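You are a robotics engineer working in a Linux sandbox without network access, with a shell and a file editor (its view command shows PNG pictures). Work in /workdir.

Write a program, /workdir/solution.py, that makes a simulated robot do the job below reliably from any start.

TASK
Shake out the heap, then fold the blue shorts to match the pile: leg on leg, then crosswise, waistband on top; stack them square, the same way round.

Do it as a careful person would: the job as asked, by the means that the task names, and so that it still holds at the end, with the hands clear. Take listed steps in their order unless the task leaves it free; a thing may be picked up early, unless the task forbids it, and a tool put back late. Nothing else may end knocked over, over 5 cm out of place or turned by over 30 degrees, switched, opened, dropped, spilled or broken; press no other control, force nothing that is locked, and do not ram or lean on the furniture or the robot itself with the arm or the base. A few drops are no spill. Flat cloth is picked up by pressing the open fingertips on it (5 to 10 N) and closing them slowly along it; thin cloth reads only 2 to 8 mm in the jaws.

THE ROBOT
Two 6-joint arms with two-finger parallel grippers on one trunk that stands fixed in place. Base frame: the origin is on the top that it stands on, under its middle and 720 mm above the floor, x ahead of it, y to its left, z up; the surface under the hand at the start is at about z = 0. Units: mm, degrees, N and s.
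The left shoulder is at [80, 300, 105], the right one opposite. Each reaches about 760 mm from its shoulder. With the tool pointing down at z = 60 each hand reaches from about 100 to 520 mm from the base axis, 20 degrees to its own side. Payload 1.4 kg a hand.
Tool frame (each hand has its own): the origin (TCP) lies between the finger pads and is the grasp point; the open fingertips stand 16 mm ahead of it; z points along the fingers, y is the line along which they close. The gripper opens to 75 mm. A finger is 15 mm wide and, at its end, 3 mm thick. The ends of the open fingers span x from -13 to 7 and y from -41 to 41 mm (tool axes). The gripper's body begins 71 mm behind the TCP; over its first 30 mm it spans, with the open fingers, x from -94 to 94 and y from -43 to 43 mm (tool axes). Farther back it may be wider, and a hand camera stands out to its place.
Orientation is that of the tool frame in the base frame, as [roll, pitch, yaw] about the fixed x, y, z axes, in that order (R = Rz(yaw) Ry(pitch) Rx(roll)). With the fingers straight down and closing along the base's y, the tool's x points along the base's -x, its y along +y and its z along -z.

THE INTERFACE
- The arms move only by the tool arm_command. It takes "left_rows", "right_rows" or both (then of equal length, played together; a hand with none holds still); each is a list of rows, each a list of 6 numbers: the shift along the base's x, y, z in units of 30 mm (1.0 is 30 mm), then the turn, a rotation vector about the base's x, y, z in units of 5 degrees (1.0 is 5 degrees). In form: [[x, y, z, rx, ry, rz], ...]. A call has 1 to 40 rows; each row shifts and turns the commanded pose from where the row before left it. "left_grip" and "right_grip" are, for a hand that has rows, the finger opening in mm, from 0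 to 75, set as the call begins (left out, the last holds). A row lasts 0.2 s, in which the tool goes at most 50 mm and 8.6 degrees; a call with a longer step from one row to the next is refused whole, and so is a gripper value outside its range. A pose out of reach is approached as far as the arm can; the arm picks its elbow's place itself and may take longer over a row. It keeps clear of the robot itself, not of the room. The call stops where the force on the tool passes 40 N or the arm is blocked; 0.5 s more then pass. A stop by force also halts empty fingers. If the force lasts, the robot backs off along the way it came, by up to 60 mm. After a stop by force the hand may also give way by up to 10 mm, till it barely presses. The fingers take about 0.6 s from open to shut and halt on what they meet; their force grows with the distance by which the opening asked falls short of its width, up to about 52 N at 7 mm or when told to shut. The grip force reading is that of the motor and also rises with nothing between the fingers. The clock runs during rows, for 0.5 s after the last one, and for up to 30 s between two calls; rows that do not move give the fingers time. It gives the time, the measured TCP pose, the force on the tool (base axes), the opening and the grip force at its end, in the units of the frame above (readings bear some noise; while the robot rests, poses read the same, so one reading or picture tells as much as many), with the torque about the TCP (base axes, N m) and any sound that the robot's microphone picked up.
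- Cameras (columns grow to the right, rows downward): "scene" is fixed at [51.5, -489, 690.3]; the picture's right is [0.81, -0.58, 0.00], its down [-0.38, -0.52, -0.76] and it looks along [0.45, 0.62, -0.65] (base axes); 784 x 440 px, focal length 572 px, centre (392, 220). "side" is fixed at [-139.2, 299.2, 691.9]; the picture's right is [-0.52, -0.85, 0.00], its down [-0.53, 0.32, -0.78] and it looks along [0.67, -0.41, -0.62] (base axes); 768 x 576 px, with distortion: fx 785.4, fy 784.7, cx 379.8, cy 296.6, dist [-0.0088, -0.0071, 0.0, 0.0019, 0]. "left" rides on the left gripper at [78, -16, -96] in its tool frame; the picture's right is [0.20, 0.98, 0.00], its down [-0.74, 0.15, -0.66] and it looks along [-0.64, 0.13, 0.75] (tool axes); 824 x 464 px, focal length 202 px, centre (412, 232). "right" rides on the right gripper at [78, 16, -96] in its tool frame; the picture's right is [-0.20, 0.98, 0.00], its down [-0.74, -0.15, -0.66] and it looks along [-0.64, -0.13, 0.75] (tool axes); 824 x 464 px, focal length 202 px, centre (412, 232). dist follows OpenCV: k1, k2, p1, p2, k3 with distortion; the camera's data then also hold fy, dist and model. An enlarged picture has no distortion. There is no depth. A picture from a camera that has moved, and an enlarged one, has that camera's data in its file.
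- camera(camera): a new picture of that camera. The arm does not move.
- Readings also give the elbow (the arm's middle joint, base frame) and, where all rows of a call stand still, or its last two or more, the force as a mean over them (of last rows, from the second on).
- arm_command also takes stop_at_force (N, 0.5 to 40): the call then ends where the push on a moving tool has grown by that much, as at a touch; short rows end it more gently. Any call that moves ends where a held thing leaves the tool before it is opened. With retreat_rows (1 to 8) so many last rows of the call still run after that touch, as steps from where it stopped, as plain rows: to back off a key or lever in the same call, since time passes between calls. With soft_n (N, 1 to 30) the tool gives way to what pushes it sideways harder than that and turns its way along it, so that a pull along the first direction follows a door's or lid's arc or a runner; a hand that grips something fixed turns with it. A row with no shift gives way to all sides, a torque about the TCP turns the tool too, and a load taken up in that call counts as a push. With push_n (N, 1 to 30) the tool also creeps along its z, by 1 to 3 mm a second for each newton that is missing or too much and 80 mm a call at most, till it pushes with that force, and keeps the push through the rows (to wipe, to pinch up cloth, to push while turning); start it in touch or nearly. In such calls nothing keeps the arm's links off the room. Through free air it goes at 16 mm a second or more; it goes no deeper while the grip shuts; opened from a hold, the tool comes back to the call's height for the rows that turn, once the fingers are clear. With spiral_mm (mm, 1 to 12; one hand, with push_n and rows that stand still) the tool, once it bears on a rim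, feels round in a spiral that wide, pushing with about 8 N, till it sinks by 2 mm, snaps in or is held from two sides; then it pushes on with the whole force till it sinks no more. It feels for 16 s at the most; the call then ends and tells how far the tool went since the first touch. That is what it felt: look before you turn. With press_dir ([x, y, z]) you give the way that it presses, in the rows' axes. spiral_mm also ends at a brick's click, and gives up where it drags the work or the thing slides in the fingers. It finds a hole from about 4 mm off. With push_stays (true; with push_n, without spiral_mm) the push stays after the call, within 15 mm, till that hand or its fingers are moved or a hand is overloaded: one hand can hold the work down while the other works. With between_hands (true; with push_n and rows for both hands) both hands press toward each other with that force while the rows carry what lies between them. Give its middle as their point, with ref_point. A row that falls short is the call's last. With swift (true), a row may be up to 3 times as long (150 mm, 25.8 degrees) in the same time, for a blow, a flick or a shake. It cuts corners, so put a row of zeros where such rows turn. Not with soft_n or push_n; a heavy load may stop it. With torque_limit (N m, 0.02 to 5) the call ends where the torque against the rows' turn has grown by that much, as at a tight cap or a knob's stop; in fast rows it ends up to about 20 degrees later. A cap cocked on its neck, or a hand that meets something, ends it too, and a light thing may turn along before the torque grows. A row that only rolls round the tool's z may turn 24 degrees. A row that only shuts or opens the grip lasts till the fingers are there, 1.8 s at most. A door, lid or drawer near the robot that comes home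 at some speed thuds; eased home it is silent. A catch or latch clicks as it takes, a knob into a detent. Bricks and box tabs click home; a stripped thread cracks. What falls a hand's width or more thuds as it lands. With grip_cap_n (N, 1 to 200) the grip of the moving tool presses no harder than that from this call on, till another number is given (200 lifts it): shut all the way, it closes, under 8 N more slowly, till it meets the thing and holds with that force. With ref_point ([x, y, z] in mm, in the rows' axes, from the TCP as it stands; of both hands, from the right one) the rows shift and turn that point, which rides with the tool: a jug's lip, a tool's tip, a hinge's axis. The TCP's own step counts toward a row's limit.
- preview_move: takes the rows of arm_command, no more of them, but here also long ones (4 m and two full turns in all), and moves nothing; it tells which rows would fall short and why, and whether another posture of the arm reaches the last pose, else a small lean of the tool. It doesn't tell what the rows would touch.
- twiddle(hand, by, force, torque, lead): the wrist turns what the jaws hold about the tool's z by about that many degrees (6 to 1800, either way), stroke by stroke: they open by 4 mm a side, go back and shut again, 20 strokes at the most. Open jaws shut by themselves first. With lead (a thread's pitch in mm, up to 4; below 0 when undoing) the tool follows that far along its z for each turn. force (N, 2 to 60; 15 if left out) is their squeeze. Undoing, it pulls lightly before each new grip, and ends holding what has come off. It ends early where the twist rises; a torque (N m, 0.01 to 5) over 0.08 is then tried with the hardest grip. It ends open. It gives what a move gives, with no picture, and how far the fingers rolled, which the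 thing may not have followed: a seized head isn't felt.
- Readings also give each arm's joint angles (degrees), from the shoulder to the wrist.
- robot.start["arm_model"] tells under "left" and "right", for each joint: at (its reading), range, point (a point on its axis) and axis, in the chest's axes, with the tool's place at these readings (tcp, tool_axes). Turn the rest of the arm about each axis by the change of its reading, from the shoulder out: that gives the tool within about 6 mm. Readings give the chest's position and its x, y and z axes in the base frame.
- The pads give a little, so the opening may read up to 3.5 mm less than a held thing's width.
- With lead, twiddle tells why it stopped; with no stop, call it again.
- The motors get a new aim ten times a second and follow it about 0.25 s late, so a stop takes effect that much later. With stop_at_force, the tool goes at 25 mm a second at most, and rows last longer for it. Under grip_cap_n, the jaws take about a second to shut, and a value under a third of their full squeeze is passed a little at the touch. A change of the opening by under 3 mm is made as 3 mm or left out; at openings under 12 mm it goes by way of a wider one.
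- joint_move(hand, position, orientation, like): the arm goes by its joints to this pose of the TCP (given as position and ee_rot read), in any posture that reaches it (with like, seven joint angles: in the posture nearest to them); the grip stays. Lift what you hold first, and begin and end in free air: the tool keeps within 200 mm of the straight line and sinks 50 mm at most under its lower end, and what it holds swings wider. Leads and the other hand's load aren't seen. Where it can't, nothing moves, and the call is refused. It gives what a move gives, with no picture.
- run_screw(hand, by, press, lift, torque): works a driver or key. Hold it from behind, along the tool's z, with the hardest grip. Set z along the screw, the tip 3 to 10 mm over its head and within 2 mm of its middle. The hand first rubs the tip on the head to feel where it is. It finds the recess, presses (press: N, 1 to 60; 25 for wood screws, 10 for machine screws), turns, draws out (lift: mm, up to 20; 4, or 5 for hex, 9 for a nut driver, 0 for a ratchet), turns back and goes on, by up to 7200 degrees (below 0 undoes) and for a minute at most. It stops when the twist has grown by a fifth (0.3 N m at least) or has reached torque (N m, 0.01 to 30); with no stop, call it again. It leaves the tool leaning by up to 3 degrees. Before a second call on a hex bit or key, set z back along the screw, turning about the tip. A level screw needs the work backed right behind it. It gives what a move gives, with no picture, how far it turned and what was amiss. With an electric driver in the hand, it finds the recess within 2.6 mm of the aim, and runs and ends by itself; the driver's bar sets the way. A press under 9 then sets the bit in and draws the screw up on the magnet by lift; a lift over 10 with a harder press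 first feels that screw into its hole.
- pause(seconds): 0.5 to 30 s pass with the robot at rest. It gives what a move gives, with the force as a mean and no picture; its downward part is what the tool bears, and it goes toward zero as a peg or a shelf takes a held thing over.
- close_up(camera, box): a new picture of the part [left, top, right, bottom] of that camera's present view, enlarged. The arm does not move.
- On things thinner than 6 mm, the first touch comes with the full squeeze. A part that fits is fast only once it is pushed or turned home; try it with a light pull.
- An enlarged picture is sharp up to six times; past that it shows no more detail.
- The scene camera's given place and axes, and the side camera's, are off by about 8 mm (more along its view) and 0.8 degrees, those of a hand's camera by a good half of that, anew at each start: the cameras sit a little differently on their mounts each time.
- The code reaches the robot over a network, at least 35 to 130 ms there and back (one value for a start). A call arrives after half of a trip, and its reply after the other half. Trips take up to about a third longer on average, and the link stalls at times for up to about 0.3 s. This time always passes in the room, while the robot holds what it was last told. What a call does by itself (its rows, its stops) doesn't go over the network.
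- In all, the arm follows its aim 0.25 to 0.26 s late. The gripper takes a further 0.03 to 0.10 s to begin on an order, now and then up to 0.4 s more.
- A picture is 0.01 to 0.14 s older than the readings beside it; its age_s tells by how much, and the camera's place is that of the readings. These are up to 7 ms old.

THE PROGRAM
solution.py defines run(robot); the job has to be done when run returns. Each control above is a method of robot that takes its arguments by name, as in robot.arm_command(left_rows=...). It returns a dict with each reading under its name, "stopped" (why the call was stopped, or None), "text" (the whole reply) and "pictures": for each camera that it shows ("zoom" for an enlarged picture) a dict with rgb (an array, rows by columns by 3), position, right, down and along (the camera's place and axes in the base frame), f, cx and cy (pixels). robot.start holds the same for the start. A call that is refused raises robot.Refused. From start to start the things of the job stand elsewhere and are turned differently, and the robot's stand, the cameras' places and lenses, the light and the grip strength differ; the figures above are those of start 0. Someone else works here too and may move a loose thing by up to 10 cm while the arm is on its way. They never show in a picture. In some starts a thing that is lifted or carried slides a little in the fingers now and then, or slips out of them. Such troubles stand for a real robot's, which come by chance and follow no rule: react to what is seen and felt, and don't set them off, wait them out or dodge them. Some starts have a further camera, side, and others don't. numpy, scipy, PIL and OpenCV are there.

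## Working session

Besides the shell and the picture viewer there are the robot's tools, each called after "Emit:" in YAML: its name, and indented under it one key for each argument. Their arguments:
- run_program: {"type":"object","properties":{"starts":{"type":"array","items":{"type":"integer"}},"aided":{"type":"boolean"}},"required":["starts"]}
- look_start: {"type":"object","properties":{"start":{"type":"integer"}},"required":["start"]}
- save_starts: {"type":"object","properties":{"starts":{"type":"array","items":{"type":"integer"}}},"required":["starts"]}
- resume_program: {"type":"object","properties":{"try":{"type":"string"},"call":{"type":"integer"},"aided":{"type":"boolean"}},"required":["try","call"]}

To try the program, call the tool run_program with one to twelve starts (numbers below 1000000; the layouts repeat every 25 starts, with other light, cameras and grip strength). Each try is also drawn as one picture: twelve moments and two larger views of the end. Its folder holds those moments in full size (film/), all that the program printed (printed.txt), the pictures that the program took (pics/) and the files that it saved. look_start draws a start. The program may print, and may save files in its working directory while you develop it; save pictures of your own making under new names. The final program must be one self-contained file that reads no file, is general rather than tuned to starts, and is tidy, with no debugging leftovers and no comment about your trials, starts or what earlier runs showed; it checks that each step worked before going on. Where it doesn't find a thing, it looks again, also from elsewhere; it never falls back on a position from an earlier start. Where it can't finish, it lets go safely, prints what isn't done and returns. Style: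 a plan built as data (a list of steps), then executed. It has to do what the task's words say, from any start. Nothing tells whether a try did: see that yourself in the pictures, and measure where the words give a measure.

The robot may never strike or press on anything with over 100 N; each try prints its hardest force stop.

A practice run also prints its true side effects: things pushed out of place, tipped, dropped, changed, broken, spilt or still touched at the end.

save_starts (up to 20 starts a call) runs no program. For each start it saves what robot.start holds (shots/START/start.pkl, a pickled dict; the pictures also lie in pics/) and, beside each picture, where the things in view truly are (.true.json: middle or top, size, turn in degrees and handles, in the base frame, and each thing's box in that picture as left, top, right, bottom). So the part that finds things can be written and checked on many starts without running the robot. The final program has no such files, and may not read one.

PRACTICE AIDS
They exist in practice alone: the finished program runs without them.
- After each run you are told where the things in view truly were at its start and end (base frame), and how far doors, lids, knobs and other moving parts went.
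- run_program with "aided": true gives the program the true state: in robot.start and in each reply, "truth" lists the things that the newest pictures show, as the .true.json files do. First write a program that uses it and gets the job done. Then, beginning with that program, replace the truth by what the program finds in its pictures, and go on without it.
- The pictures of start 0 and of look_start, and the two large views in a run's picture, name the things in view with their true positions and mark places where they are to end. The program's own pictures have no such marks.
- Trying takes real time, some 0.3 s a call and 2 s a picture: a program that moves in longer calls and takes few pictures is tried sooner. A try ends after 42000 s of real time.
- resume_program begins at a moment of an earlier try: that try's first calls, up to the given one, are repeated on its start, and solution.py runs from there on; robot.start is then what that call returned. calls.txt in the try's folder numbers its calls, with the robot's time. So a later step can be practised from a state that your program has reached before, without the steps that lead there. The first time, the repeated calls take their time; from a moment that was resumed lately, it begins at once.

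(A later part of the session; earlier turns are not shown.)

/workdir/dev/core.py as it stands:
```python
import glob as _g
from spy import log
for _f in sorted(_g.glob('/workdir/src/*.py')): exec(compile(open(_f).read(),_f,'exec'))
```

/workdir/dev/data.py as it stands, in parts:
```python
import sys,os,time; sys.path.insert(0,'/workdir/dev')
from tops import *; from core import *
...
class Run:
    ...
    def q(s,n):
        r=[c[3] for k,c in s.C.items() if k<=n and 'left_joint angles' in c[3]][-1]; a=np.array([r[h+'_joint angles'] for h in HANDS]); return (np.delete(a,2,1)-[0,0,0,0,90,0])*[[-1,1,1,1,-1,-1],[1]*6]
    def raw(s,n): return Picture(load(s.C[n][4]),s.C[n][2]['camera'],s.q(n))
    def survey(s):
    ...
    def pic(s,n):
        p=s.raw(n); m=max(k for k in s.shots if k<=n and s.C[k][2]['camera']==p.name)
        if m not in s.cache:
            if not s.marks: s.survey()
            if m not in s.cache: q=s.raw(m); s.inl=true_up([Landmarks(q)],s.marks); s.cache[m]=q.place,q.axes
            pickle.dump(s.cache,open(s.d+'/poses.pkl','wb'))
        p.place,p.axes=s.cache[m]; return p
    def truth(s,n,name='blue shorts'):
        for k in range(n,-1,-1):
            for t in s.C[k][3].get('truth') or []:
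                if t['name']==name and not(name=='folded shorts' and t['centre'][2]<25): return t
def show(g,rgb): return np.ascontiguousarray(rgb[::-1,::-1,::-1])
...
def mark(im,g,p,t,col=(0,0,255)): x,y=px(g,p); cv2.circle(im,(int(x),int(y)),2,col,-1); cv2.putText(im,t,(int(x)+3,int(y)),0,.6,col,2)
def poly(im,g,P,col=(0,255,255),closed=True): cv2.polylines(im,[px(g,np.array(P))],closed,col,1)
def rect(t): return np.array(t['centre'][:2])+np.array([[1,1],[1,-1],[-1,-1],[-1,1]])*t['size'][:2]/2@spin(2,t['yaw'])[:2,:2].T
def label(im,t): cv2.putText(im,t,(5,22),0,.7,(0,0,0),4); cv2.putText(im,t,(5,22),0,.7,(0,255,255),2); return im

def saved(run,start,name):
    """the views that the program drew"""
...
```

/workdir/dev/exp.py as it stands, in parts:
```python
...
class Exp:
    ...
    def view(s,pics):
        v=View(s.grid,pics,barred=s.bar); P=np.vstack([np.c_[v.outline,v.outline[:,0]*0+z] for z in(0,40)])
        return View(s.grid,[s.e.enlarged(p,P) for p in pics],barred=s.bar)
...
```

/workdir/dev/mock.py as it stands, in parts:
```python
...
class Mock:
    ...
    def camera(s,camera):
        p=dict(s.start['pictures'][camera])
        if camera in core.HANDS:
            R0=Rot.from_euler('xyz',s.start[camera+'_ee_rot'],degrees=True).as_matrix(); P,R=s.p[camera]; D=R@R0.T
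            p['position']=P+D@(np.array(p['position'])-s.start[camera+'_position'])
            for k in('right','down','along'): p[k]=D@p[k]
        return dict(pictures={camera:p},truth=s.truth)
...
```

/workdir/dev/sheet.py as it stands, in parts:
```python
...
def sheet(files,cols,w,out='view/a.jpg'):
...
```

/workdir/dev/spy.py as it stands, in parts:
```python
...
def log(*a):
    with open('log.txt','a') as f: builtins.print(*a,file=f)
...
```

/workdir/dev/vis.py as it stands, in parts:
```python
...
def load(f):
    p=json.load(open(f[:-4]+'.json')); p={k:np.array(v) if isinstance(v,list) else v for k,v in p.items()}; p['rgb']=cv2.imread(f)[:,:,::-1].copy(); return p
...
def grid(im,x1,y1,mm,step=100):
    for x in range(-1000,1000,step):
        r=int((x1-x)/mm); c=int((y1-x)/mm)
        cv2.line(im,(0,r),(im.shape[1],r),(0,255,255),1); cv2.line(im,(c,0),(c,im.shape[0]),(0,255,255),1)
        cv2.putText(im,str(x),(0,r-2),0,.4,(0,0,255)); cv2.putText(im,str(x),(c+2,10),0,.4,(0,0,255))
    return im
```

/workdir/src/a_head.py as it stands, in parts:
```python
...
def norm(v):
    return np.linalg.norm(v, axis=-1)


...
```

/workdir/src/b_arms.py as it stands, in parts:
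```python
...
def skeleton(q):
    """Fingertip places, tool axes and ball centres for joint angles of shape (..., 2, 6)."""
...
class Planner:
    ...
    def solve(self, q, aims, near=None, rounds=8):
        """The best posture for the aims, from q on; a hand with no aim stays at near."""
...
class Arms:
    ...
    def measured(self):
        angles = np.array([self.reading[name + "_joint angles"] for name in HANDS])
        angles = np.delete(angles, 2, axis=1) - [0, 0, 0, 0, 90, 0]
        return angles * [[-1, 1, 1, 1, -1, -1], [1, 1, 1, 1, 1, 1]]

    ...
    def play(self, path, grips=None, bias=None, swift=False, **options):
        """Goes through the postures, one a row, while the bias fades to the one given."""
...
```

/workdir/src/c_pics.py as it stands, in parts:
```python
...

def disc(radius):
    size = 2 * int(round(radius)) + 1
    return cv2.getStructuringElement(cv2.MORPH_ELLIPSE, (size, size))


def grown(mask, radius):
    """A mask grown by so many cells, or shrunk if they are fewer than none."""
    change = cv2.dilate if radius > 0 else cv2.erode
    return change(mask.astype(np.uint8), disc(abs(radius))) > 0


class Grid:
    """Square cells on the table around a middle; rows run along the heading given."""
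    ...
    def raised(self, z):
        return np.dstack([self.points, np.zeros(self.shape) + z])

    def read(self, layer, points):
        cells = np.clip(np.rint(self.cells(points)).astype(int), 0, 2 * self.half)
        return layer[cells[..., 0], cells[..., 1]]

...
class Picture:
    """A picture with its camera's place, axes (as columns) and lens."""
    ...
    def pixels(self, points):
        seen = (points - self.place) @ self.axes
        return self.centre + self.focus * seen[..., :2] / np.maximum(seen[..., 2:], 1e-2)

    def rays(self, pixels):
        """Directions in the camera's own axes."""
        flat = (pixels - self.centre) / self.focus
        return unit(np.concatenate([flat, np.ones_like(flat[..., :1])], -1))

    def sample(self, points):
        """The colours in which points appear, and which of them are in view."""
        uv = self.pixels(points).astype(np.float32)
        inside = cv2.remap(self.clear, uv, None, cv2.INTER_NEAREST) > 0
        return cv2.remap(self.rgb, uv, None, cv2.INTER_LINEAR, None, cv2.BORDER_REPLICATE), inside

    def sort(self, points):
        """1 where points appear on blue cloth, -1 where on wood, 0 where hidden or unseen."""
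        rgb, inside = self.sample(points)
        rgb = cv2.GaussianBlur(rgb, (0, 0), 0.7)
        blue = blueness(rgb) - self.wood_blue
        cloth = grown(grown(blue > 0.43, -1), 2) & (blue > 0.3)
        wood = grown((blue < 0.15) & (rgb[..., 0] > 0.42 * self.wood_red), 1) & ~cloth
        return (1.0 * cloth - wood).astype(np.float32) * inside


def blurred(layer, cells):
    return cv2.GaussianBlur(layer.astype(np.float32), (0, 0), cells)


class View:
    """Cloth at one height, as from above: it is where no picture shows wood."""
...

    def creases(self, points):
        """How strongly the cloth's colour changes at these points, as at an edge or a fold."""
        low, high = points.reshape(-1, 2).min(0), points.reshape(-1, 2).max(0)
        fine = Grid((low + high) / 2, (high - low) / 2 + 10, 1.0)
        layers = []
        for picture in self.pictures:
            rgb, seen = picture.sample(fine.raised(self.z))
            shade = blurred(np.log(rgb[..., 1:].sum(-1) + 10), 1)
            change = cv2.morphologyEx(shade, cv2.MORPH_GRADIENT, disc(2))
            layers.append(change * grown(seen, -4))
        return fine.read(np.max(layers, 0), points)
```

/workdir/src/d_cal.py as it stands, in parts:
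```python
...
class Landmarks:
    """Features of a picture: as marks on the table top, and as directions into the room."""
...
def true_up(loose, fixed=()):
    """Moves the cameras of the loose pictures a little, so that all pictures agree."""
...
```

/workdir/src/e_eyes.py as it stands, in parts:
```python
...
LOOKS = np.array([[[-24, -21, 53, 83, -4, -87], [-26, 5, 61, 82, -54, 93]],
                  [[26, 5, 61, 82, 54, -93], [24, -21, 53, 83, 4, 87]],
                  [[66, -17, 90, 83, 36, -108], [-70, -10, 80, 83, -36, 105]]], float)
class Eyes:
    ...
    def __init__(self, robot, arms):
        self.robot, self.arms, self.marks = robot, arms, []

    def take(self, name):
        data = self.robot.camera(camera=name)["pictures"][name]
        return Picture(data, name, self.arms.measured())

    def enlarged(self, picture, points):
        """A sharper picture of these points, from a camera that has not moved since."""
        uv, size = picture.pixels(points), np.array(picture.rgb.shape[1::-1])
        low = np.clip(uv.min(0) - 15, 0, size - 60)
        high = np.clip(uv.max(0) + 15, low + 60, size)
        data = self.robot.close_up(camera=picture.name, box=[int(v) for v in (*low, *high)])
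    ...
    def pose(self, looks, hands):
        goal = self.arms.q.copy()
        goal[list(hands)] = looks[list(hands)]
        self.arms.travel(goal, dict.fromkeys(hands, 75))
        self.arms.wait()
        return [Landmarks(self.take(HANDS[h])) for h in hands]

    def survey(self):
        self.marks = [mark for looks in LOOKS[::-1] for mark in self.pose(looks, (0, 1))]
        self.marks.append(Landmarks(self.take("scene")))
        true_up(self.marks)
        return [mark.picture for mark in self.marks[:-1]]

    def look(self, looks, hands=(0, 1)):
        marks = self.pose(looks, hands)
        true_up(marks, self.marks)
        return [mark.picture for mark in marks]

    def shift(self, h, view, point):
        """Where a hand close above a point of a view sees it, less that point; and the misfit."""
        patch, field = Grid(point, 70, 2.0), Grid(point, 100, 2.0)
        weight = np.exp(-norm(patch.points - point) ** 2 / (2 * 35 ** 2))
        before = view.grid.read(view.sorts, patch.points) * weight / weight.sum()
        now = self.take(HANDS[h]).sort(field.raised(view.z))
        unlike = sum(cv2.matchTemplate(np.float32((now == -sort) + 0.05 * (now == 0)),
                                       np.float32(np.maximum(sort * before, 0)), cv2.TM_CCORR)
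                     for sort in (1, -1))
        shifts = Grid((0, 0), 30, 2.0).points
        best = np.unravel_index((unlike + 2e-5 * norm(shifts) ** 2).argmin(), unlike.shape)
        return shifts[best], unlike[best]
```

View /workdir/view/a.jpg

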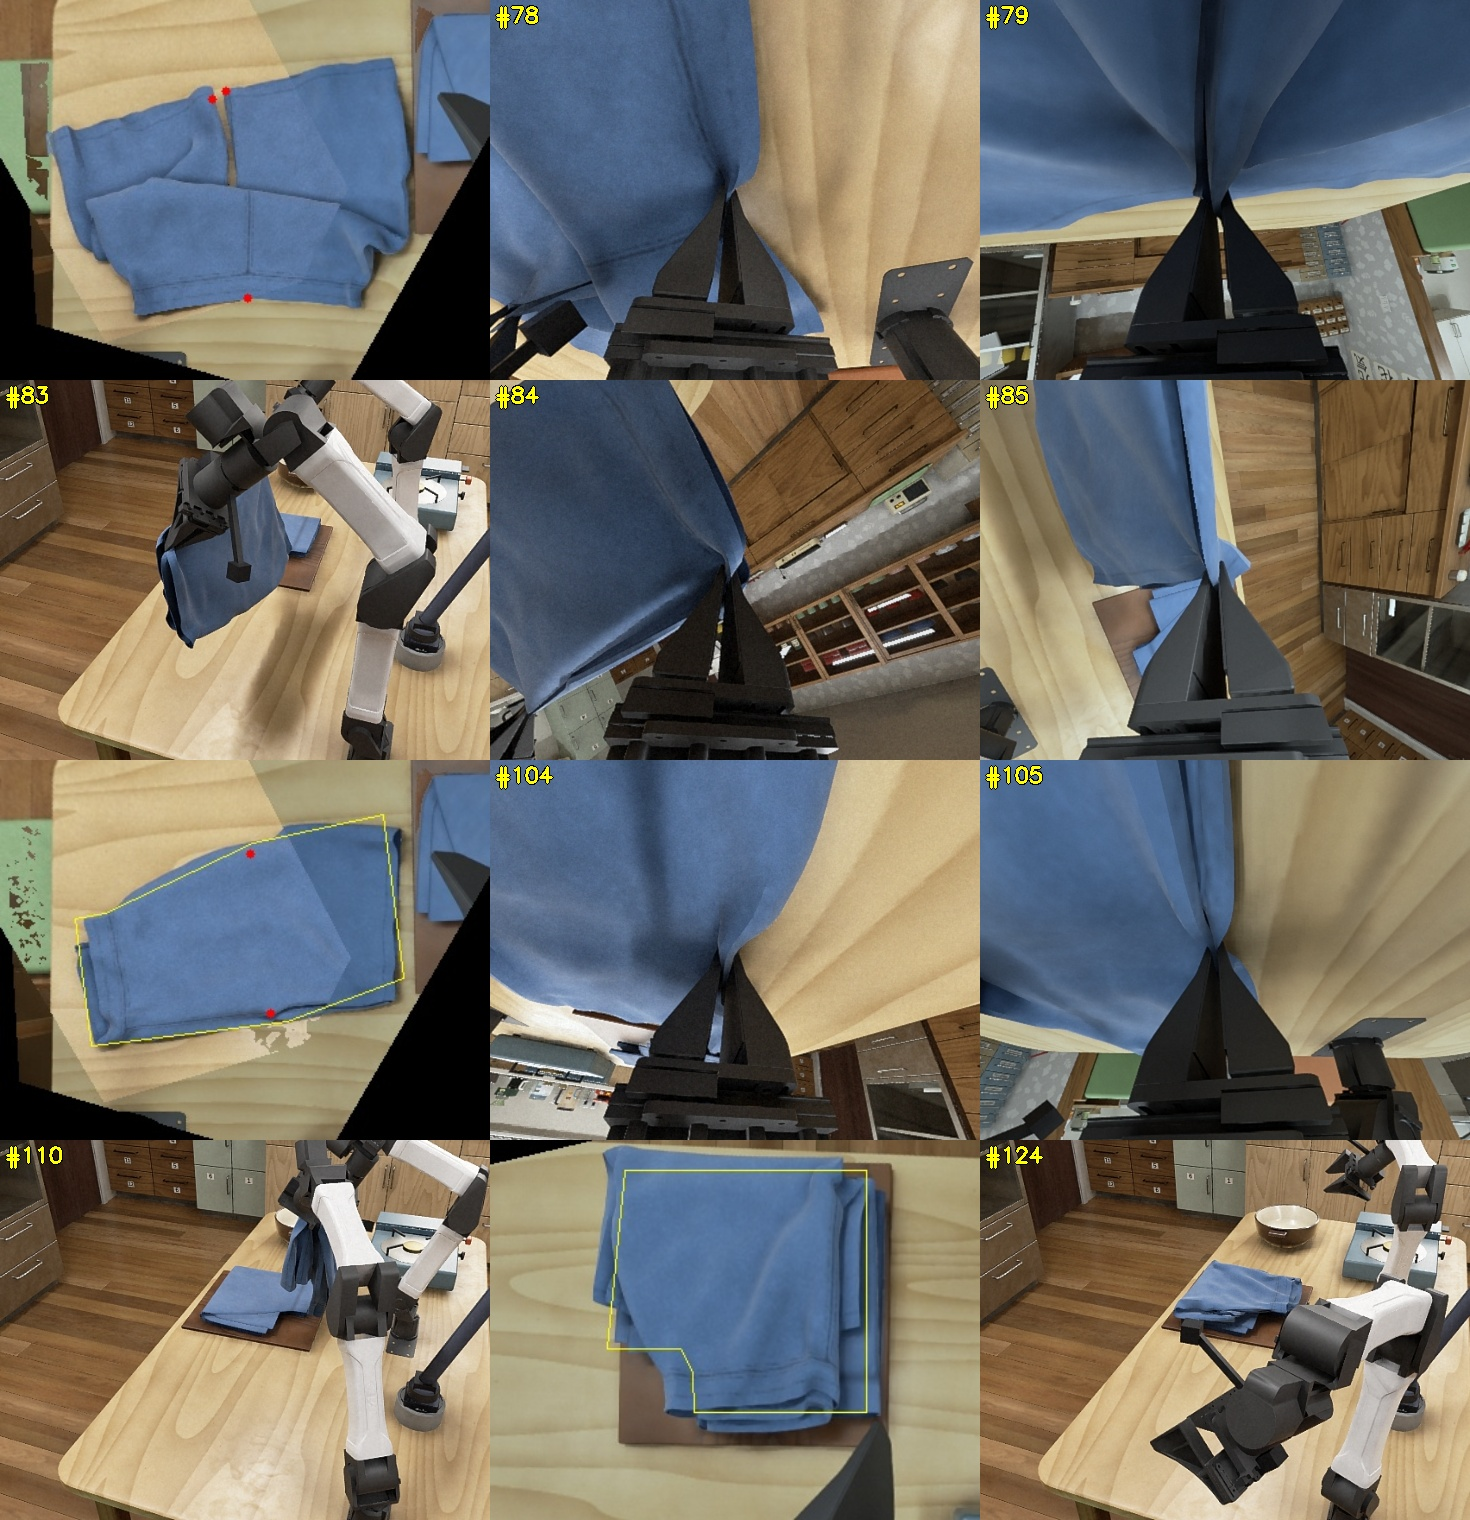

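```bash
cd /workdir && cat > /tmp/a.py <<'E'
import sys; sys.path.insert(0,'/workdir/dev')
from data import *
R=Run('013',10)
for n in (92,124): print(R.truth(n))
for t in R.C[124][3]['truth']:
    if t['name'] in('folded shorts','clothes board'): print(t)
ims=[]
for s in (10,25,9,4,5,11,7,6):
    R=Run('013',s)
    for c in HANDS:
        ns=[n for n in R.shots[:6] if R.C[n][2]['camera']==c]; P=[R.raw(n) for n in ns]; im=np.max([p.rgb for p in P],0)[...,::-1].copy(); h=HANDS.index(c)
        tips,axes,_=skeleton(R.q(ns[0])); uv=P[0].pixels(tips[h]+np.outer([-39,39],axes[h][:,1]))
        im=cv2.resize(im[160:300,310:520],None,fx=1.75,fy=1.75)
        for u in uv: cv2.circle(im,tuple(int(v) for v in (u-[310,160])*1.75),2,(0,0,255),-1)
        ims.append(label(im,f'{s}{c[0]} f{P[0].focus[0]:.0f}'))
os.remove('view/a.jpg'); sheet(ims,4,367)
E
python3 /tmp/a.py
```

```text
{'name': 'blue shorts', 'centre': [347.0, 122.0, 8.0], 'corners': [[377.0, 348.0, 10.0], [197.0, 332.0, 13.0], [267.0, -112.0, 18.0], [518.0, -114.0, 2.0]], 'top_z': 31.0, 'own_corners': [[504.0, -79.0, 1.0], [513.0, -114.0, 14.0], [377.0, 348.0, 10.0], [337.0, 358.0, 14.0]], 'lies_open': 0.48, 'neck': [218.0, 299.0, 10.0]}
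{'name': 'blue shorts', 'centre': [466.0, -299.0, 54.0], 'corners': [[592.0, -141.0, 48.0], [310.0, -228.0, 53.0], [309.0, -405.0, 55.0], [572.0, -433.0, 52.0]], 'top_z': 79.0, 'own_corners': [[419.0, -175.0, 59.0], [425.0, -155.0, 54.0], [309.0, -231.0, 62.0], [299.0, -262.0, 52.0]], 'lies_open': 0.31, 'neck': [325.0, -390.0, 50.0]}
{'name': 'folded shorts', 'centre': [450.0, -295.0, 34.0], 'size': [317.0, 278.0, 16.0], 'yaw': 93.0, 'tilt': 0, 'foot_top_z': [26.0, 42.0]}
{'name': 'folded shorts', 'centre': [469.0, -293.0, 18.0], 'size': [317.0, 278.0, 16.0], 'yaw': 90.0, 'tilt': 0, 'foot_top_z': [7.0, 28.0]}
{'name': 'clothes board', 'centre': [454.0, -298.0, 5.0], 'size': [330.0, 350.0, 10.0], 'yaw': 92.0, 'tilt': 0, 'foot_top_z': [0.0, 10.0]}
```

View /workdir/view/a.jpg

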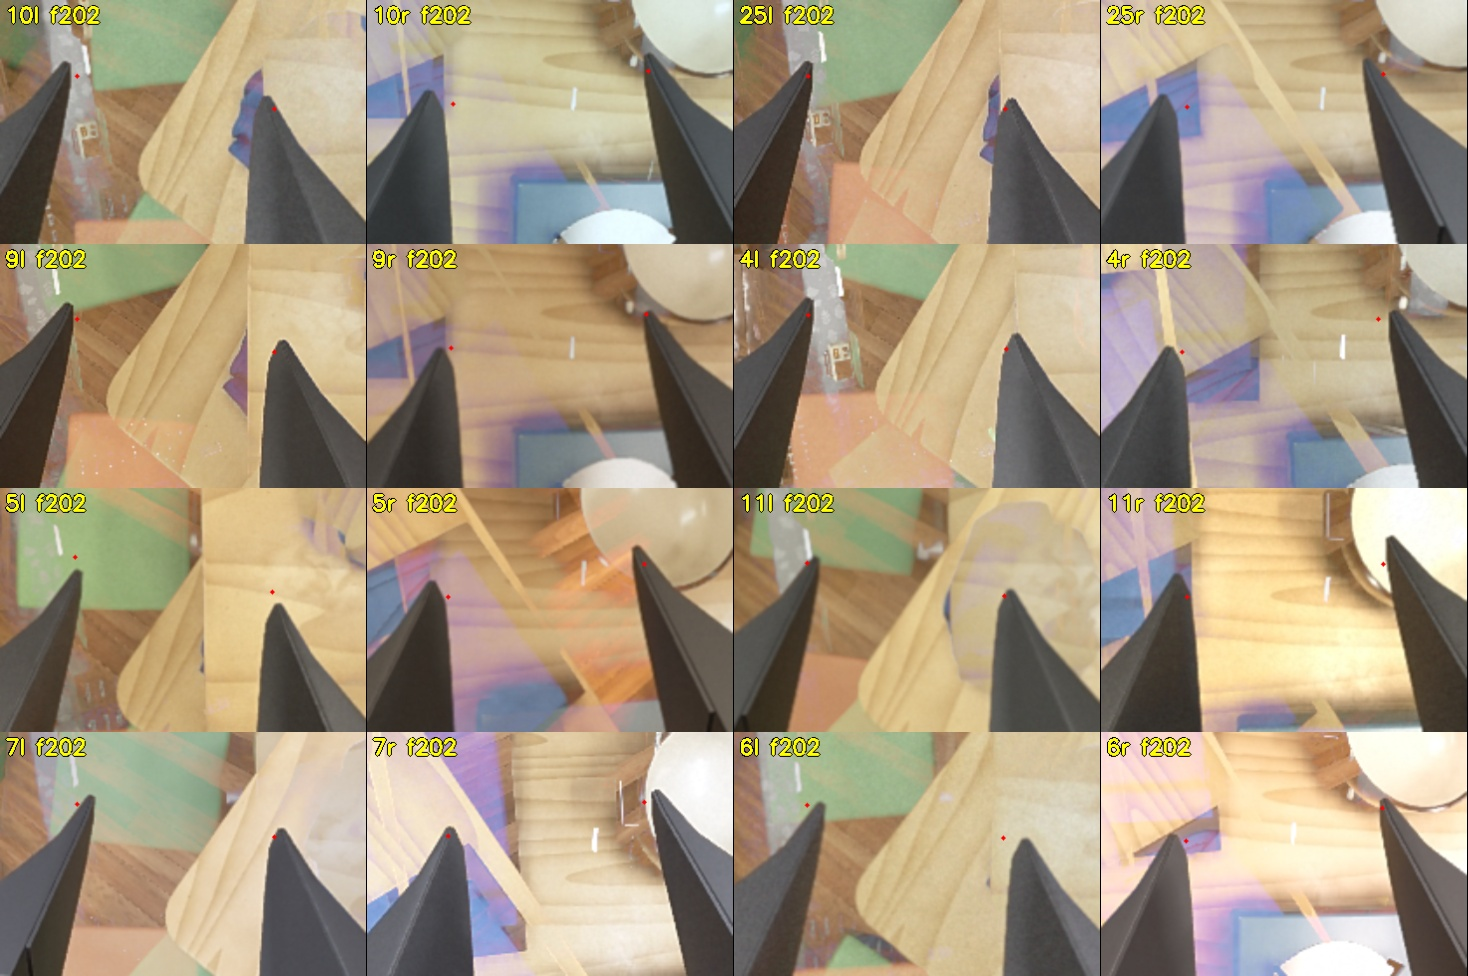

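```bash
cd /workdir && cat > /tmp/a.py <<'E'
import sys; sys.path.insert(0,'/workdir/dev')
from data import *
import json
ims=[]
for run,s in (('013',10),('013',21)):
    R=Run(run,s); p=R.pic(R.shots[1]); T=[t for t in R.C[R.shots[1]][3]['truth'] if t['name'] in('folded shorts','clothes board')]
    g=Grid(T[0]['centre'],(190,195),.8,T[0]['yaw']-90); im=show(g,p.sample(g.raised(36))[0]); poly(im,g,rect(T[0])); ims.append(im)
    if s==10:
        p=R.pic(123); im=show(g,p.sample(g.raised(52))[0]); poly(im,g,rect(T[0])); t=R.truth(124)
        for c in t['own_corners']+t['corners']+[t['neck']]: mark(im,g,np.array(c),'')
        ims.append(im)
os.remove('view/a.jpg'); sheet(ims,3,490)
for s in (0,1,2):
  for t in json.load(open(f'shots/{s}/pics/000_scene.true.json'))['things']:
    if 'shorts' in t['name']: print(t)
E
python3 /tmp/a.py
```

```text
{'name': 'blue shorts', 'centre': [412.0, 127.0, 34.0], 'corners': [[357.0, 265.0, 3.0], [337.0, 35.0, 1.0], [488.0, 36.0, 34.0], [478.0, 266.0, 2.0]], 'top_z': 115.0, 'own_corners': [[454.0, 108.0, 1.0], [472.0, 237.0, 1.0], [370.0, 257.0, 5.0], [314.0, 117.0, 2.0]], 'lies_open': 0.18, 'neck': [407.0, 205.0, 1.0], 'box': [289, 197, 410, 303]}
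{'name': 'folded shorts', 'centre': [438.0, -299.0, 34.0], 'size': [317.0, 278.0, 16.0], 'yaw': 93.0, 'tilt': 0, 'foot_top_z': [26.0, 42.0], 'box': [473, 325, 717, 440]}
{'name': 'folded shorts', 'centre': [457.0, -297.0, 18.0], 'size': [317.0, 278.0, 16.0], 'yaw': 91.0, 'tilt': 0, 'foot_top_z': [7.0, 28.0]}
{'name': 'blue shorts', 'centre': [326.0, 227.0, 34.0], 'corners': [[303.0, 373.0, 3.0], [232.0, 154.0, 1.0], [379.0, 120.0, 34.0], [422.0, 346.0, 2.0]], 'top_z': 115.0, 'own_corners': [[363.0, 198.0, 1.0], [409.0, 320.0, 1.0], [314.0, 362.0, 5.0], [229.0, 239.0, 2.0]], 'lies_open': 0.18, 'neck': [339.0, 304.0, 1.0], 'box': [333, 156, 435, 237]}
{'name': 'folded shorts', 'centre': [329.0, -240.0, 34.0], 'size': [317.0, 278.0, 16.0], 'yaw': 92.0, 'tilt': 0, 'foot_top_z': [26.0, 42.0], 'box': [347, 332, 550, 440]}
{'name': 'folded shorts', 'centre': [348.0, -238.0, 18.0], 'size': [317.0, 278.0, 16.0], 'yaw': 90.0, 'tilt': 0, 'foot_top_z': [7.0, 28.0]}
{'name': 'blue shorts', 'centre': [334.0, 230.0, 34.0], 'corners': [[378.0, 377.0, 2.0], [259.0, 357.0, 3.0], [274.0, 127.0, 1.0], [423.0, 151.0, 34.0]], 'top_z': 115.0, 'own_corners': [[379.0, 217.0, 1.0], [376.0, 347.0, 1.0], [272.0, 351.0, 5.0], [239.0, 205.0, 2.0]], 'lies_open': 0.18, 'neck': [317.0, 306.0, 1.0], 'box': [152, 260, 348, 427]}
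{'name': 'folded shorts', 'centre': [357.0, -284.0, 34.0], 'size': [317.0, 278.0, 16.0], 'yaw': 90.0, 'tilt': 0, 'foot_top_z': [26.0, 42.0], 'box': [449, 165, 666, 284]}
{'name': 'folded shorts', 'centre': [376.0, -281.0, 18.0], 'size': [317.0, 278.0, 16.0], 'yaw': 88.0, 'tilt': 0, 'foot_top_z': [7.0, 28.0], 'box': [454, 223, 665, 288]}
```

View /workdir/view/a.jpg

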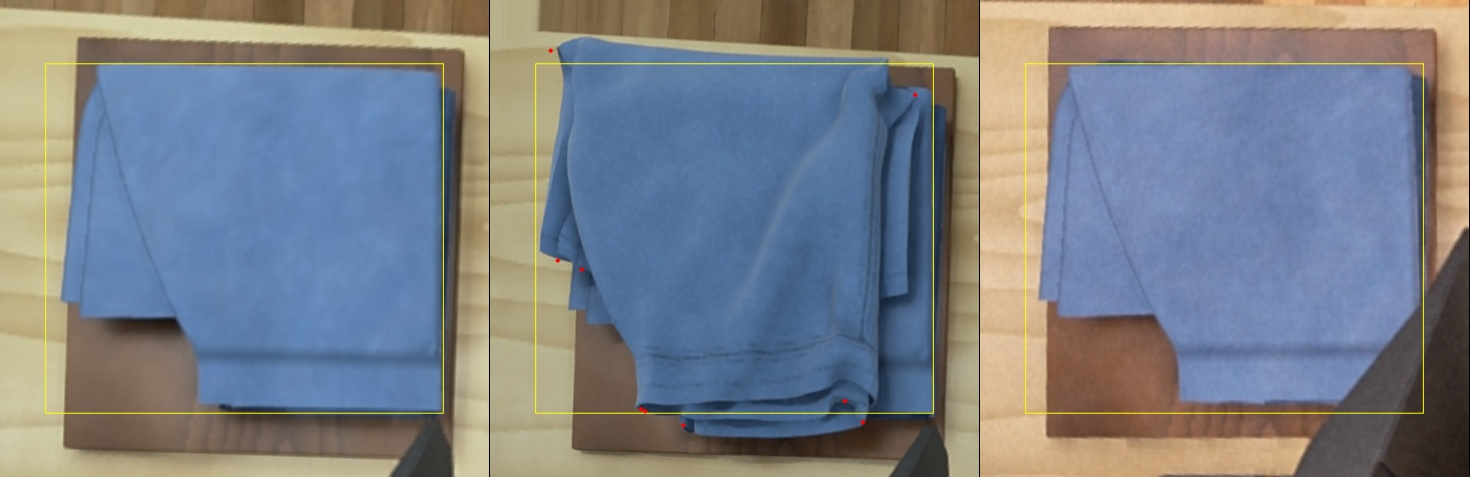

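```bash
cd /workdir && cat >> src/d_cal.py <<'E'
# The ends of the left hand's open fingers in its pictures, as pixels from their tips.
FINGER_ENDS = np.array([[[-2, 0], [1, 0], [-5, 26], [-21, 26]],
                        [[-2, 0], [2, 0], [17, 26], [-8, 26], [-7, 9]]])


def mount_error(pictures, h, q):
    """How far a hand's camera sits from its given place (tool axes), judged by the fingertips."""
    last = pictures[-1]
    light = np.log(np.max([picture.rgb.max(-1) for picture in pictures], 0) + np.float32(40))
    tips, axes, _ = skeleton(q)
    ends = tips[h] + np.array([[5, -40, 0], [5, 40, 0]]) @ axes[h].T
    across, gaps = [], []
    for end, shape in zip(ends, FINGER_ENDS[::-1] * [-1, 1] if h else FINGER_ENDS):
        wedge = cv2.fillPoly(np.ones((36, 49), np.float32), [np.int32(shape + [24, 9])], 0)
        u, v = np.rint(last.pixels(end)).astype(int)
        likeness = cv2.matchTemplate(light[v - 34:v + 52, u - 49:u + 50], wedge,
                                     cv2.TM_CCOEFF_NORMED, mask=np.float32(grown(wedge == 0, 4)))
        _, best, _, spot = cv2.minMaxLoc(np.nan_to_num(likeness, posinf=0))
        ray = last.axes @ last.rays(np.add(spot, (u - 25, v - 25)))
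        across.append((np.eye(3) - np.outer(ray, ray)) * (best > 0.6))
        gaps.append(across[-1] @ (end - last.place))
    return np.linalg.solve(sum(across) + 0.05 * np.eye(3), sum(gaps)) @ axes[h]


E
cat > /tmp/a.py <<'E'
import sys; sys.path.insert(0,'/workdir/dev')
from data import *
import core
mm=cv2.minMaxLoc
def spy(a): r=mm(a); B.append((round(r[1],2),r[3])); return r
cv2.minMaxLoc=spy
A=[]
for run,ss in (('013',[25,9,10,23,4,6,5,20,11,1,7,21]),('011',[33,12,3])):
  for s in ss:
    R=Run(run,s); o=[]
    for h,c in enumerate(HANDS):
        B=[]; ns=[n for n in R.shots[:6] if R.C[n][2]['camera']==c]; m=mount_error([R.raw(n) for n in ns],h,R.q(ns[-1])); o+=[m,B]; A.append(m)
    print(s,*o)
print(np.mean(A,0),np.std(A,0))
E
python3 /tmp/a.py
```

```text
Traceback (most recent call last):
  File "/tmp/a.py", line 2, in <module>
    from data import *
  File "/workdir/dev/data.py", line 2, in <module>
    from tops import *; from core import *
                        ^^^^^^^^^^^^^^^^^^
  File "/workdir/dev/core.py", line 3, in <module>
    for _f in sorted(_g.glob('/workdir/src/*.py')): exec(compile(open(_f).read(),_f,'exec'))
                                                    ~~~~^^^^^^^^^^^^^^^^^^^^^^^^^^^^^^^^^^^^
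  File "/workdir/src/d_cal.py", line 101, in <module>
    FINGER_ENDS = np.array([[[-2, 0], [1, 0], [-5, 26], [-21, 26]],
ValueError: setting an array element with a sequence. The requested array has an inhomogeneous shape after 1 dimensions. The detected shape was (2,) + inhomogeneous part.
```

```bash
cd /workdir && sed -i 's/\[\[\[-2, 0\], \[1, 0\], \[-5, 26\], \[-21, 26\]\],/[[[-2, 0], [1, 0], [-5, 26], [-21, 26], [-11, 14]],/' src/d_cal.py && python3 /tmp/a.py
```

```text
25 [-0.5 -1.3 -4.9] [(0.68, (31, 15)), (0.87, (23, 25))] [-4.1  7.5 -4.2] [(0.9, (15, 22)), (0.79, (10, 14))]
9 [-3.3 -0.4 -0.8] [(0.69, (27, 15)), (0.91, (26, 25))] [-1.2  3.6 -0.1] [(0.9, (21, 29)), (0.77, (18, 19))]
10 [ 2.5  1.9 -6.4] [(0.7, (26, 19)), (0.9, (17, 26))] [-8.8  4.5 -0.2] [(0.88, (14, 20)), (0.76, (17, 9))]
23 [-3.5 -1.6 -3.3] [(0.69, (30, 14)), (0.92, (27, 22))] [ 3.4 -3.9 -6.8] [(0.92, (36, 25)), (0.8, (27, 20))]
4 [-4.4 -2.  -4.2] [(0.66, (31, 12)), (0.92, (28, 20))] [-4.7 -0.7  5.9] [(0.88, (21, 28)), (0.72, (28, 19))]
6 [-0.  -6.6 -1. ] [(0.81, (37, 23)), (0.93, (33, 29))] [-1.7  1.6 -0.5] [(0.91, (23, 26)), (0.77, (22, 19))]
5 [ 6.2 -3.9  0.1] [(0.8, (32, 31)), (0.94, (25, 36))] [-3.   4.6 -3.8] [(0.89, (19, 22)), (0.76, (15, 16))]
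20 [ 2.8 -2.6 -4.1] [(0.77, (32, 23)), (0.94, (24, 28))] [  0.3  -1.6 -10.5] [(0.93, (33, 19)), (0.75, (22, 13))]
11 [ 2.3 -3.5 -6.6] [(0.81, (34, 20)), (0.95, (25, 25))] [-7.4 -1.5 -4. ] [(0.93, (25, 16)), (0.72, (25, 6))]
1 [-0.5 -5.9 -5. ] [(0.78, (37, 19)), (0.91, (30, 25))] [ 3.3  5.8 -3.9] [(0.95, (22, 29)), (0.79, (13, 25))]
7 [ 3.7 -6.8 -8.5] [(0.82, (40, 23)), (0.94, (28, 25))] [ 3.9 -1.   1.2] [(0.93, (28, 26)), (0.68, (27, 36))]
21 [-0.  -1.9 -6.3] [(0.71, (32, 16)), (0.95, (24, 24))] [ 1.7  4.4 -5.1] [(0.91, (23, 27)), (0.82, (15, 21))]
33 [ 4.9 -0.3 -7.6] [(0.7, (30, 22)), (0.93, (18, 27))] [-1.9  3.2 -7.4] [(0.91, (24, 20)), (0.79, (16, 14))]
12 [ 0.5 -1.5 -6.4] [(0.77, (31, 17)), (0.94, (23, 24))] [ -2.2  -1.8 -10.9] [(0.92, (32, 17)), (0.77, (22, 8))]
3 [ 0.8 -6.2 -7.1] [(0.83, (39, 19)), (0.94, (29, 24))] [-0.9  1.8  2.6] [(0.93, (22, 31)), (0.73, (22, 21))]
[-0.4 -0.5 -4. ] [3.5 3.7 3.8]
```

```bash
cd /workdir && cat > /tmp/b.py <<'E'
import sys; sys.path.insert(0,'/workdir/dev')
from data import *
for s in (7,11):
    R=Run('013',s); ns=[n for n in R.shots[:6] if R.C[n][2]['camera']=='left']; L=np.max([R.raw(n).rgb.max(-1) for n in ns],0)
    for x0,x1,th in((320,385,95),(435,500,140)):
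        m=L[170:290,x0:x1]<th; n,l,st,_=cv2.connectedComponentsWithStats(m.astype(np.uint8)); m=l==1+st[1:,4].argmax(); top=np.flatnonzero(m.any(1))[0]; c=np.flatnonzero(m[top+1]).mean()
        print(s,c+x0,top+170,[(k,*(np.flatnonzero(m[top+k])[[0,-1]]-c).tolist()) for k in(0,2,6,10,15,20,26)])
E
python3 /tmp/b.py
```

```text
7 361.5 197 [(0, -1.5, 0.5), (2, -2.5, 1.5), (6, -5.5, 1.5), (10, -8.5, 1.5), (15, -12.5, 0.5), (20, -15.5, -0.5), (26, -21.5, -1.5)]
7 471.0 215 [(0, 0.0, 1.0), (2, -2.0, 3.0), (6, -4.0, 5.0), (10, -6.0, 8.0), (15, -7.0, 11.0), (20, -7.0, 14.0), (26, -8.0, 18.0)]
11 356.0 200 [(0, -1.0, 1.0), (2, -3.0, 2.0), (6, -6.0, 2.0), (10, -9.0, 2.0), (15, -12.0, 1.0), (20, -16.0, 0.0), (26, -23.0, -1.0)]
11 468.0 218 [(0, -1.0, 1.0), (2, -2.0, 3.0), (6, -4.0, 5.0), (10, -6.0, 8.0), (15, -7.0, 11.0), (20, -7.0, 14.0), (26, -8.0, 18.0)]
```

```bash
cd /workdir && python3 - <<'E'
s=open('src/d_cal.py').read()
s=s.replace("[[[-2, 0], [1, 0], [-5, 26], [-21, 26], [-11, 14]],","[[[-1, 0], [1, 0], [2, 8], [-1, 26], [-22, 26]],").replace("[[-2, 0], [2, 0], [17, 26], [-8, 26], [-7, 9]]","[[-1, 0], [1, 0], [18, 26], [-8, 26], [-6, 10]]")
open('src/d_cal.py','w').write(s)
E
python3 /tmp/a.py | cut -c1-150
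```

```text
25 [ 0.6 -0.1 -2.3] [(0.86, (27, 22)), (0.85, (23, 25))] [-3.3  6.1 -1.7] [(0.92, (15, 21)), (0.88, (14, 21))]
9 [-2.1  1.1  0.4] [(0.86, (23, 22)), (0.93, (25, 23))] [0.1 1.8 2.3] [(0.89, (22, 28)), (0.91, (23, 27))]
10 [ 3.5  3.4 -4.6] [(0.87, (22, 25)), (0.9, (16, 25))] [-7.7  2.7  1.8] [(0.91, (15, 18)), (0.89, (22, 17))]
23 [-2.8 -0.4 -0.6] [(0.86, (26, 20)), (0.93, (27, 22))] [ 3.5 -4.9 -4.9] [(0.89, (36, 24)), (0.92, (30, 24))]
4 [-3.4 -0.5 -2.4] [(0.86, (27, 18)), (0.94, (27, 19))] [-4.  -2.2  7.2] [(0.9, (22, 26)), (0.87, (32, 25))]
6 [ 0.  -5.5  0.8] [(0.93, (34, 27)), (0.93, (33, 28))] [-1.5  0.7  1.6] [(0.9, (23, 26)), (0.91, (25, 23))]
5 [ 6.6 -2.9  1.9] [(0.94, (29, 36)), (0.95, (25, 35))] [-2.  3. -2.] [(0.92, (20, 21)), (0.93, (19, 22))]
20 [ 3.4 -1.7 -1.8] [(0.92, (29, 28)), (0.96, (24, 28))] [ 1.  -2.9 -7.5] [(0.96, (33, 19)), (0.92, (26, 19))]
11 [ 3.2 -1.9 -4.6] [(0.92, (30, 26)), (0.96, (24, 24))] [-6.1 -2.9 -2.4] [(0.93, (26, 15)), (0.89, (29, 13))]
1 [ 0.5 -4.3 -3.2] [(0.93, (33, 25)), (0.92, (29, 24))] [ 3.6  4.4 -1.2] [(0.92, (22, 28)), (0.94, (17, 31))]
7 [ 3.9 -5.7 -6.2] [(0.94, (37, 27)), (0.97, (28, 25))] [ 0.1 -2.3 -0.7] [(0.93, (29, 25)), (0.83, (28, 23))]
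21 [ 1.2 -0.8 -5. ] [(0.9, (29, 21)), (0.94, (23, 24))] [ 2.7  2.8 -3.2] [(0.92, (24, 26)), (0.96, (19, 27))]
33 [ 5.5  0.6 -5.3] [(0.88, (27, 27)), (0.96, (18, 27))] [-0.9  1.6 -5.6] [(0.91, (25, 19)), (0.9, (20, 20))]
12 [ 1.6  0.  -4.7] [(0.89, (27, 23)), (0.96, (22, 23))] [-1.1 -3.4 -9.8] [(0.92, (33, 15)), (0.93, (26, 14))]
3 [ 1.5 -4.9 -6.1] [(0.94, (36, 23)), (0.94, (28, 23))] [0.3 0.1 4.9] [(0.92, (23, 30)), (0.88, (27, 29))]
[ 0.3 -0.6 -2.2] [3.2 3.  3.7]
```

```bash
cd /workdir && python3 - <<'E'
s=open('src/d_cal.py').read()
s=s.replace("[[5, -40, 0], [5, 40, 0]]","[[5, -39.4, 0], [5, 39.4, 0]]")
open('src/d_cal.py','w').write(s)
s=open('src/c_pics.py').read()
s=s.replace('''        return (1.0 * cloth - wood).astype(np.float32) * inside


def blurred(layer, cells):
    return cv2.GaussianBlur(layer.astype(np.float32), (0, 0), cells)
''','''        return (1.0 * cloth - wood).astype(np.float32) * inside

    def lines(self, points):
        """How much a raster of points, 1 mm apart, looks like thin dark lines on the cloth."""
        shade = blurred(np.log(self.sample(points)[0][..., 1:].sum(-1) + 10), 1)
        dark = cv2.morphologyEx(shade, cv2.MORPH_BLACKHAT, disc(4))
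        return np.minimum(dark, 0.1) * grown(self.sort(points) > 0, -3)
''').replace('''def disc(radius):''','''def blurred(layer, cells):
    return cv2.GaussianBlur(layer.astype(np.float32), (0, 0), cells)


def disc(radius):''')
s=s.replace('''    def creases(self, points):''','''    def lines(self, grid):
        return np.max([picture.lines(grid.raised(self.z)) for picture in self.pictures], 0)

    def creases(self, points):''')
open('src/c_pics.py','w').write(s)
s=open('src/e_eyes.py').read()
s=s.replace('''        self.robot, self.arms, self.marks = robot, arms, []

    def take(self, name):
        data = self.robot.camera(camera=name)["pictures"][name]
        return Picture(data, name, self.arms.measured())
''','''        self.robot, self.arms, self.marks = robot, arms, []
        self.mounts = dict.fromkeys((*HANDS, "scene"), np.zeros(3))

    def take(self, name):
        data = self.robot.camera(camera=name)["pictures"][name]
        return self.remounted(Picture(data, name, self.arms.measured()))

    def remounted(self, picture):
        picture.place = picture.place + picture.play @ self.mounts[picture.name]
        return picture
''').replace("return [Landmarks(self.take(HANDS[h])) for h in hands]","return [self.take(HANDS[h]) for h in hands]").replace('''        self.marks = [mark for looks in LOOKS[::-1] for mark in self.pose(looks, (0, 1))]
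        self.marks.append(Landmarks(self.take("scene")))
        true_up(self.marks)
        return [mark.picture for mark in self.marks[:-1]]
''','''        pictures = [picture for looks in LOOKS[::-1] for picture in self.pose(looks, (0, 1))]
        for h, name in enumerate(HANDS):
            self.mounts[name] = mount_error(pictures[h::2], h, self.arms.measured())
        self.marks = [Landmarks(self.remounted(p)) for p in pictures + [self.take("scene")]]
        true_up(self.marks)
        return pictures
''').replace('''        marks = self.pose(looks, hands)
        true_up(marks, self.marks)
        return [mark.picture for mark in marks]
''','''        pictures = self.pose(looks, hands)
        true_up([Landmarks(picture) for picture in pictures], self.marks)
        return pictures
''')
s=s[:s.index('    def shift(self')]+'''
def shift_seen(picture, view, point, width):
    """Where a close picture shows a point of a view, less that point; and the misfit there."""
    patch, field = Grid(point, 2 * width, 1.0), Grid(point, 2 * width + 30, 1.0)
    weight = np.exp(-norm(patch.points - point) ** 2 / (2 * width ** 2))
    weight /= weight.sum()

    def slid(now, before):
        return cv2.matchTemplate(np.float32(now), np.float32(before * weight), cv2.TM_CCORR)

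    now, before = picture.sort(field.raised(view.z)), view.grid.read(view.sorts, patch.points)
    misfit = sum(slid((now == -sort) + 0.05 * (now == 0), before == sort) for sort in (1, -1))
    now, before = (blurred(lines, 1) - blurred(lines, 6)
                   for lines in (picture.lines(field.raised(view.z)), view.lines(patch)))
    likeness = slid(now, before) / np.sqrt(slid(now ** 2, (before ** 2 * weight).sum()) + 1e-9)
    shifts = Grid((0, 0), 30, 1.0).points
    cost = misfit - 0.08 * likeness + 7e-5 * norm(shifts) ** 2
    best = np.unravel_index(cost.argmin(), cost.shape)
    return shifts[best], misfit[best]


'''
open('src/e_eyes.py','w').write(s)
s=open('dev/data.py').read()
s=s.replace("    def raw(s,n): return Picture(load(s.C[n][4]),s.C[n][2]['camera'],s.q(n))","""    def raw0(s,n): return Picture(load(s.C[n][4]),s.C[n][2]['camera'],s.q(n))
    def raw(s,n):
        if not hasattr(s,'mounts'): s.mounts={c:mount_error([s.raw0(k) for k in s.shots[h:6:2]],h,s.q(s.shots[4])) for h,c in enumerate(HANDS)}
        p=s.raw0(n); p.place=p.place+p.play@s.mounts.get(p.name,np.zeros(3)); return p
    def hovers(s):
        out=[]; import re
        for l in open(s.d+'/log.txt'):
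            if l.startswith('pinch'): pts={int(h):np.array(eval(p))[:2] for h,p in re.findall(r'(\\d): \\(array\\((\\[.*?\\])',l)}
            if ' camera ' in l: n=int(l.split()[0][1:])
            if l.startswith('shift'): h=int(l.split()[1]); out.append((n,h,pts[h],l.strip()[8:]))
        return out""")
open('dev/data.py','w').write(s)
E
rm -f runs/*/poses.pkl; cat > dev/hov.py <<'E'
# hov.py RUN:START:n[,n]:width ... : view (left) and hover picture (right) with the found point
from data import *
ims=[]
for spec in sys.argv[1:]:
    run,s,ns,w=spec.split(':'); V=saved(run,int(s),''); R=V[0].R; H=R.hovers()
    for i in ns.split(','):
        n,h,pt,old=H[int(i)]; v=[v for v in V if v.n<n][-1]; p=R.raw(n); t0=time.process_time(); sh,mis=shift_seen(p,v,pt,int(w)); print(s,n,h,pt,'old',old,'new',sh,round(float(mis),3),round(time.process_time()-t0,2))
        g=Grid(pt,62,.67); a=show(g,v.pictures[0].sample(g.raised(3))[0]); b=show(g,p.sample(g.raised(3))[0]); a,b=[np.clip(x*(190/np.percentile(x[...,0],90)),0,255).astype(np.uint8) for x in(a,b)]
        mark(a,g,pt,''); mark(b,g,pt+sh,''); poly(b,g,v.outline+sh); ims.append(label(np.hstack([a,b]),f'{s} #{n}'))
os.remove('view/a.jpg'); sheet(ims,4,370)
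E
python3 dev/hov.py 013:25:0:22 013:9:0:22 013:4:0:22 013:5:0:22 013:1:0:22 013:21:0:22 013:10:2,3,4,5,6,7:35 012:10:-4,-3:35 012:23:-4,-3:35 011:10:-4,-3:35 011:4:-4,-3:35
```

```text
25 18 0 [339. 214.] old [-2. -2.] 0.004 new [2. 2.] 0.011 0.03
9 18 0 [342. 250.] old [  8. -18.] 0.006 new [ 17. -13.] 0.026 0.02
4 18 0 [333. 174.] old [-14.   4.] 0.017 new [-9.  2.] 0.022 0.02
5 18 0 [352. 277.] old [ 24. -18.] 0.007 new [ 17. -11.] 0.013 0.02
1 18 0 [283. 326.] old [-12.   2.] 0.015 new [-7.  2.] 0.052 0.03
21 18 0 [274. 281.] old [  2. -12.] 0.005 new [4. 1.] 0.019 0.03
10 48 0 [226. 288.] old [0. 0.] 0.017 new [0. 4.] 0.02 0.05
10 49 1 [222. -33.] old [-10.  -4.] 0.011 new [ 1. -2.] 0.023 0.05
10 71 0 [194. 111.] old [  8. -14.] 0.007 new [3. 2.] 0.023 0.05
10 72 1 [459. 153.] old [4. 2.] 0.117 new [8. 6.] 0.133 0.05
10 97 0 [482. 107.] old [-8. -4.] 0.01 new [-4. -3.] 0.013 0.05
10 98 1 [245.  77.] old [-8. -2.] 0.01 new [-11.   8.] 0.014 0.05
10 93 0 [170. 142.] old [2. 4.] 0.014 new [2. 2.] 0.018 0.04
10 94 1 [583.  93.] old [24.  4.] 0.104 new [30. 10.] 0.151 0.04
23 70 0 [156. 130.] old [-6.  0.] 0.005 new [-1.  2.] 0.004 0.03
23 71 1 [534. 137.] old [24. 16.] 0.077 new [20.  8.] 0.089 0.03
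10 56 0 [196.  92.] old [ 6. -2.] 0.015 new [4. 1.] 0.015 0.04
10 57 1 [461.  67.] old [0. 6.] 0.015 new [-5. -3.] 0.02 0.04
4 74 0 [182.   8.] old [-12.  -2.] 0.027 new [-5.  2.] 0.037 0.04
4 75 1 [274.  10.] old [0. 4.] 0.022 new [-3. -3.] 0.03 0.04
```

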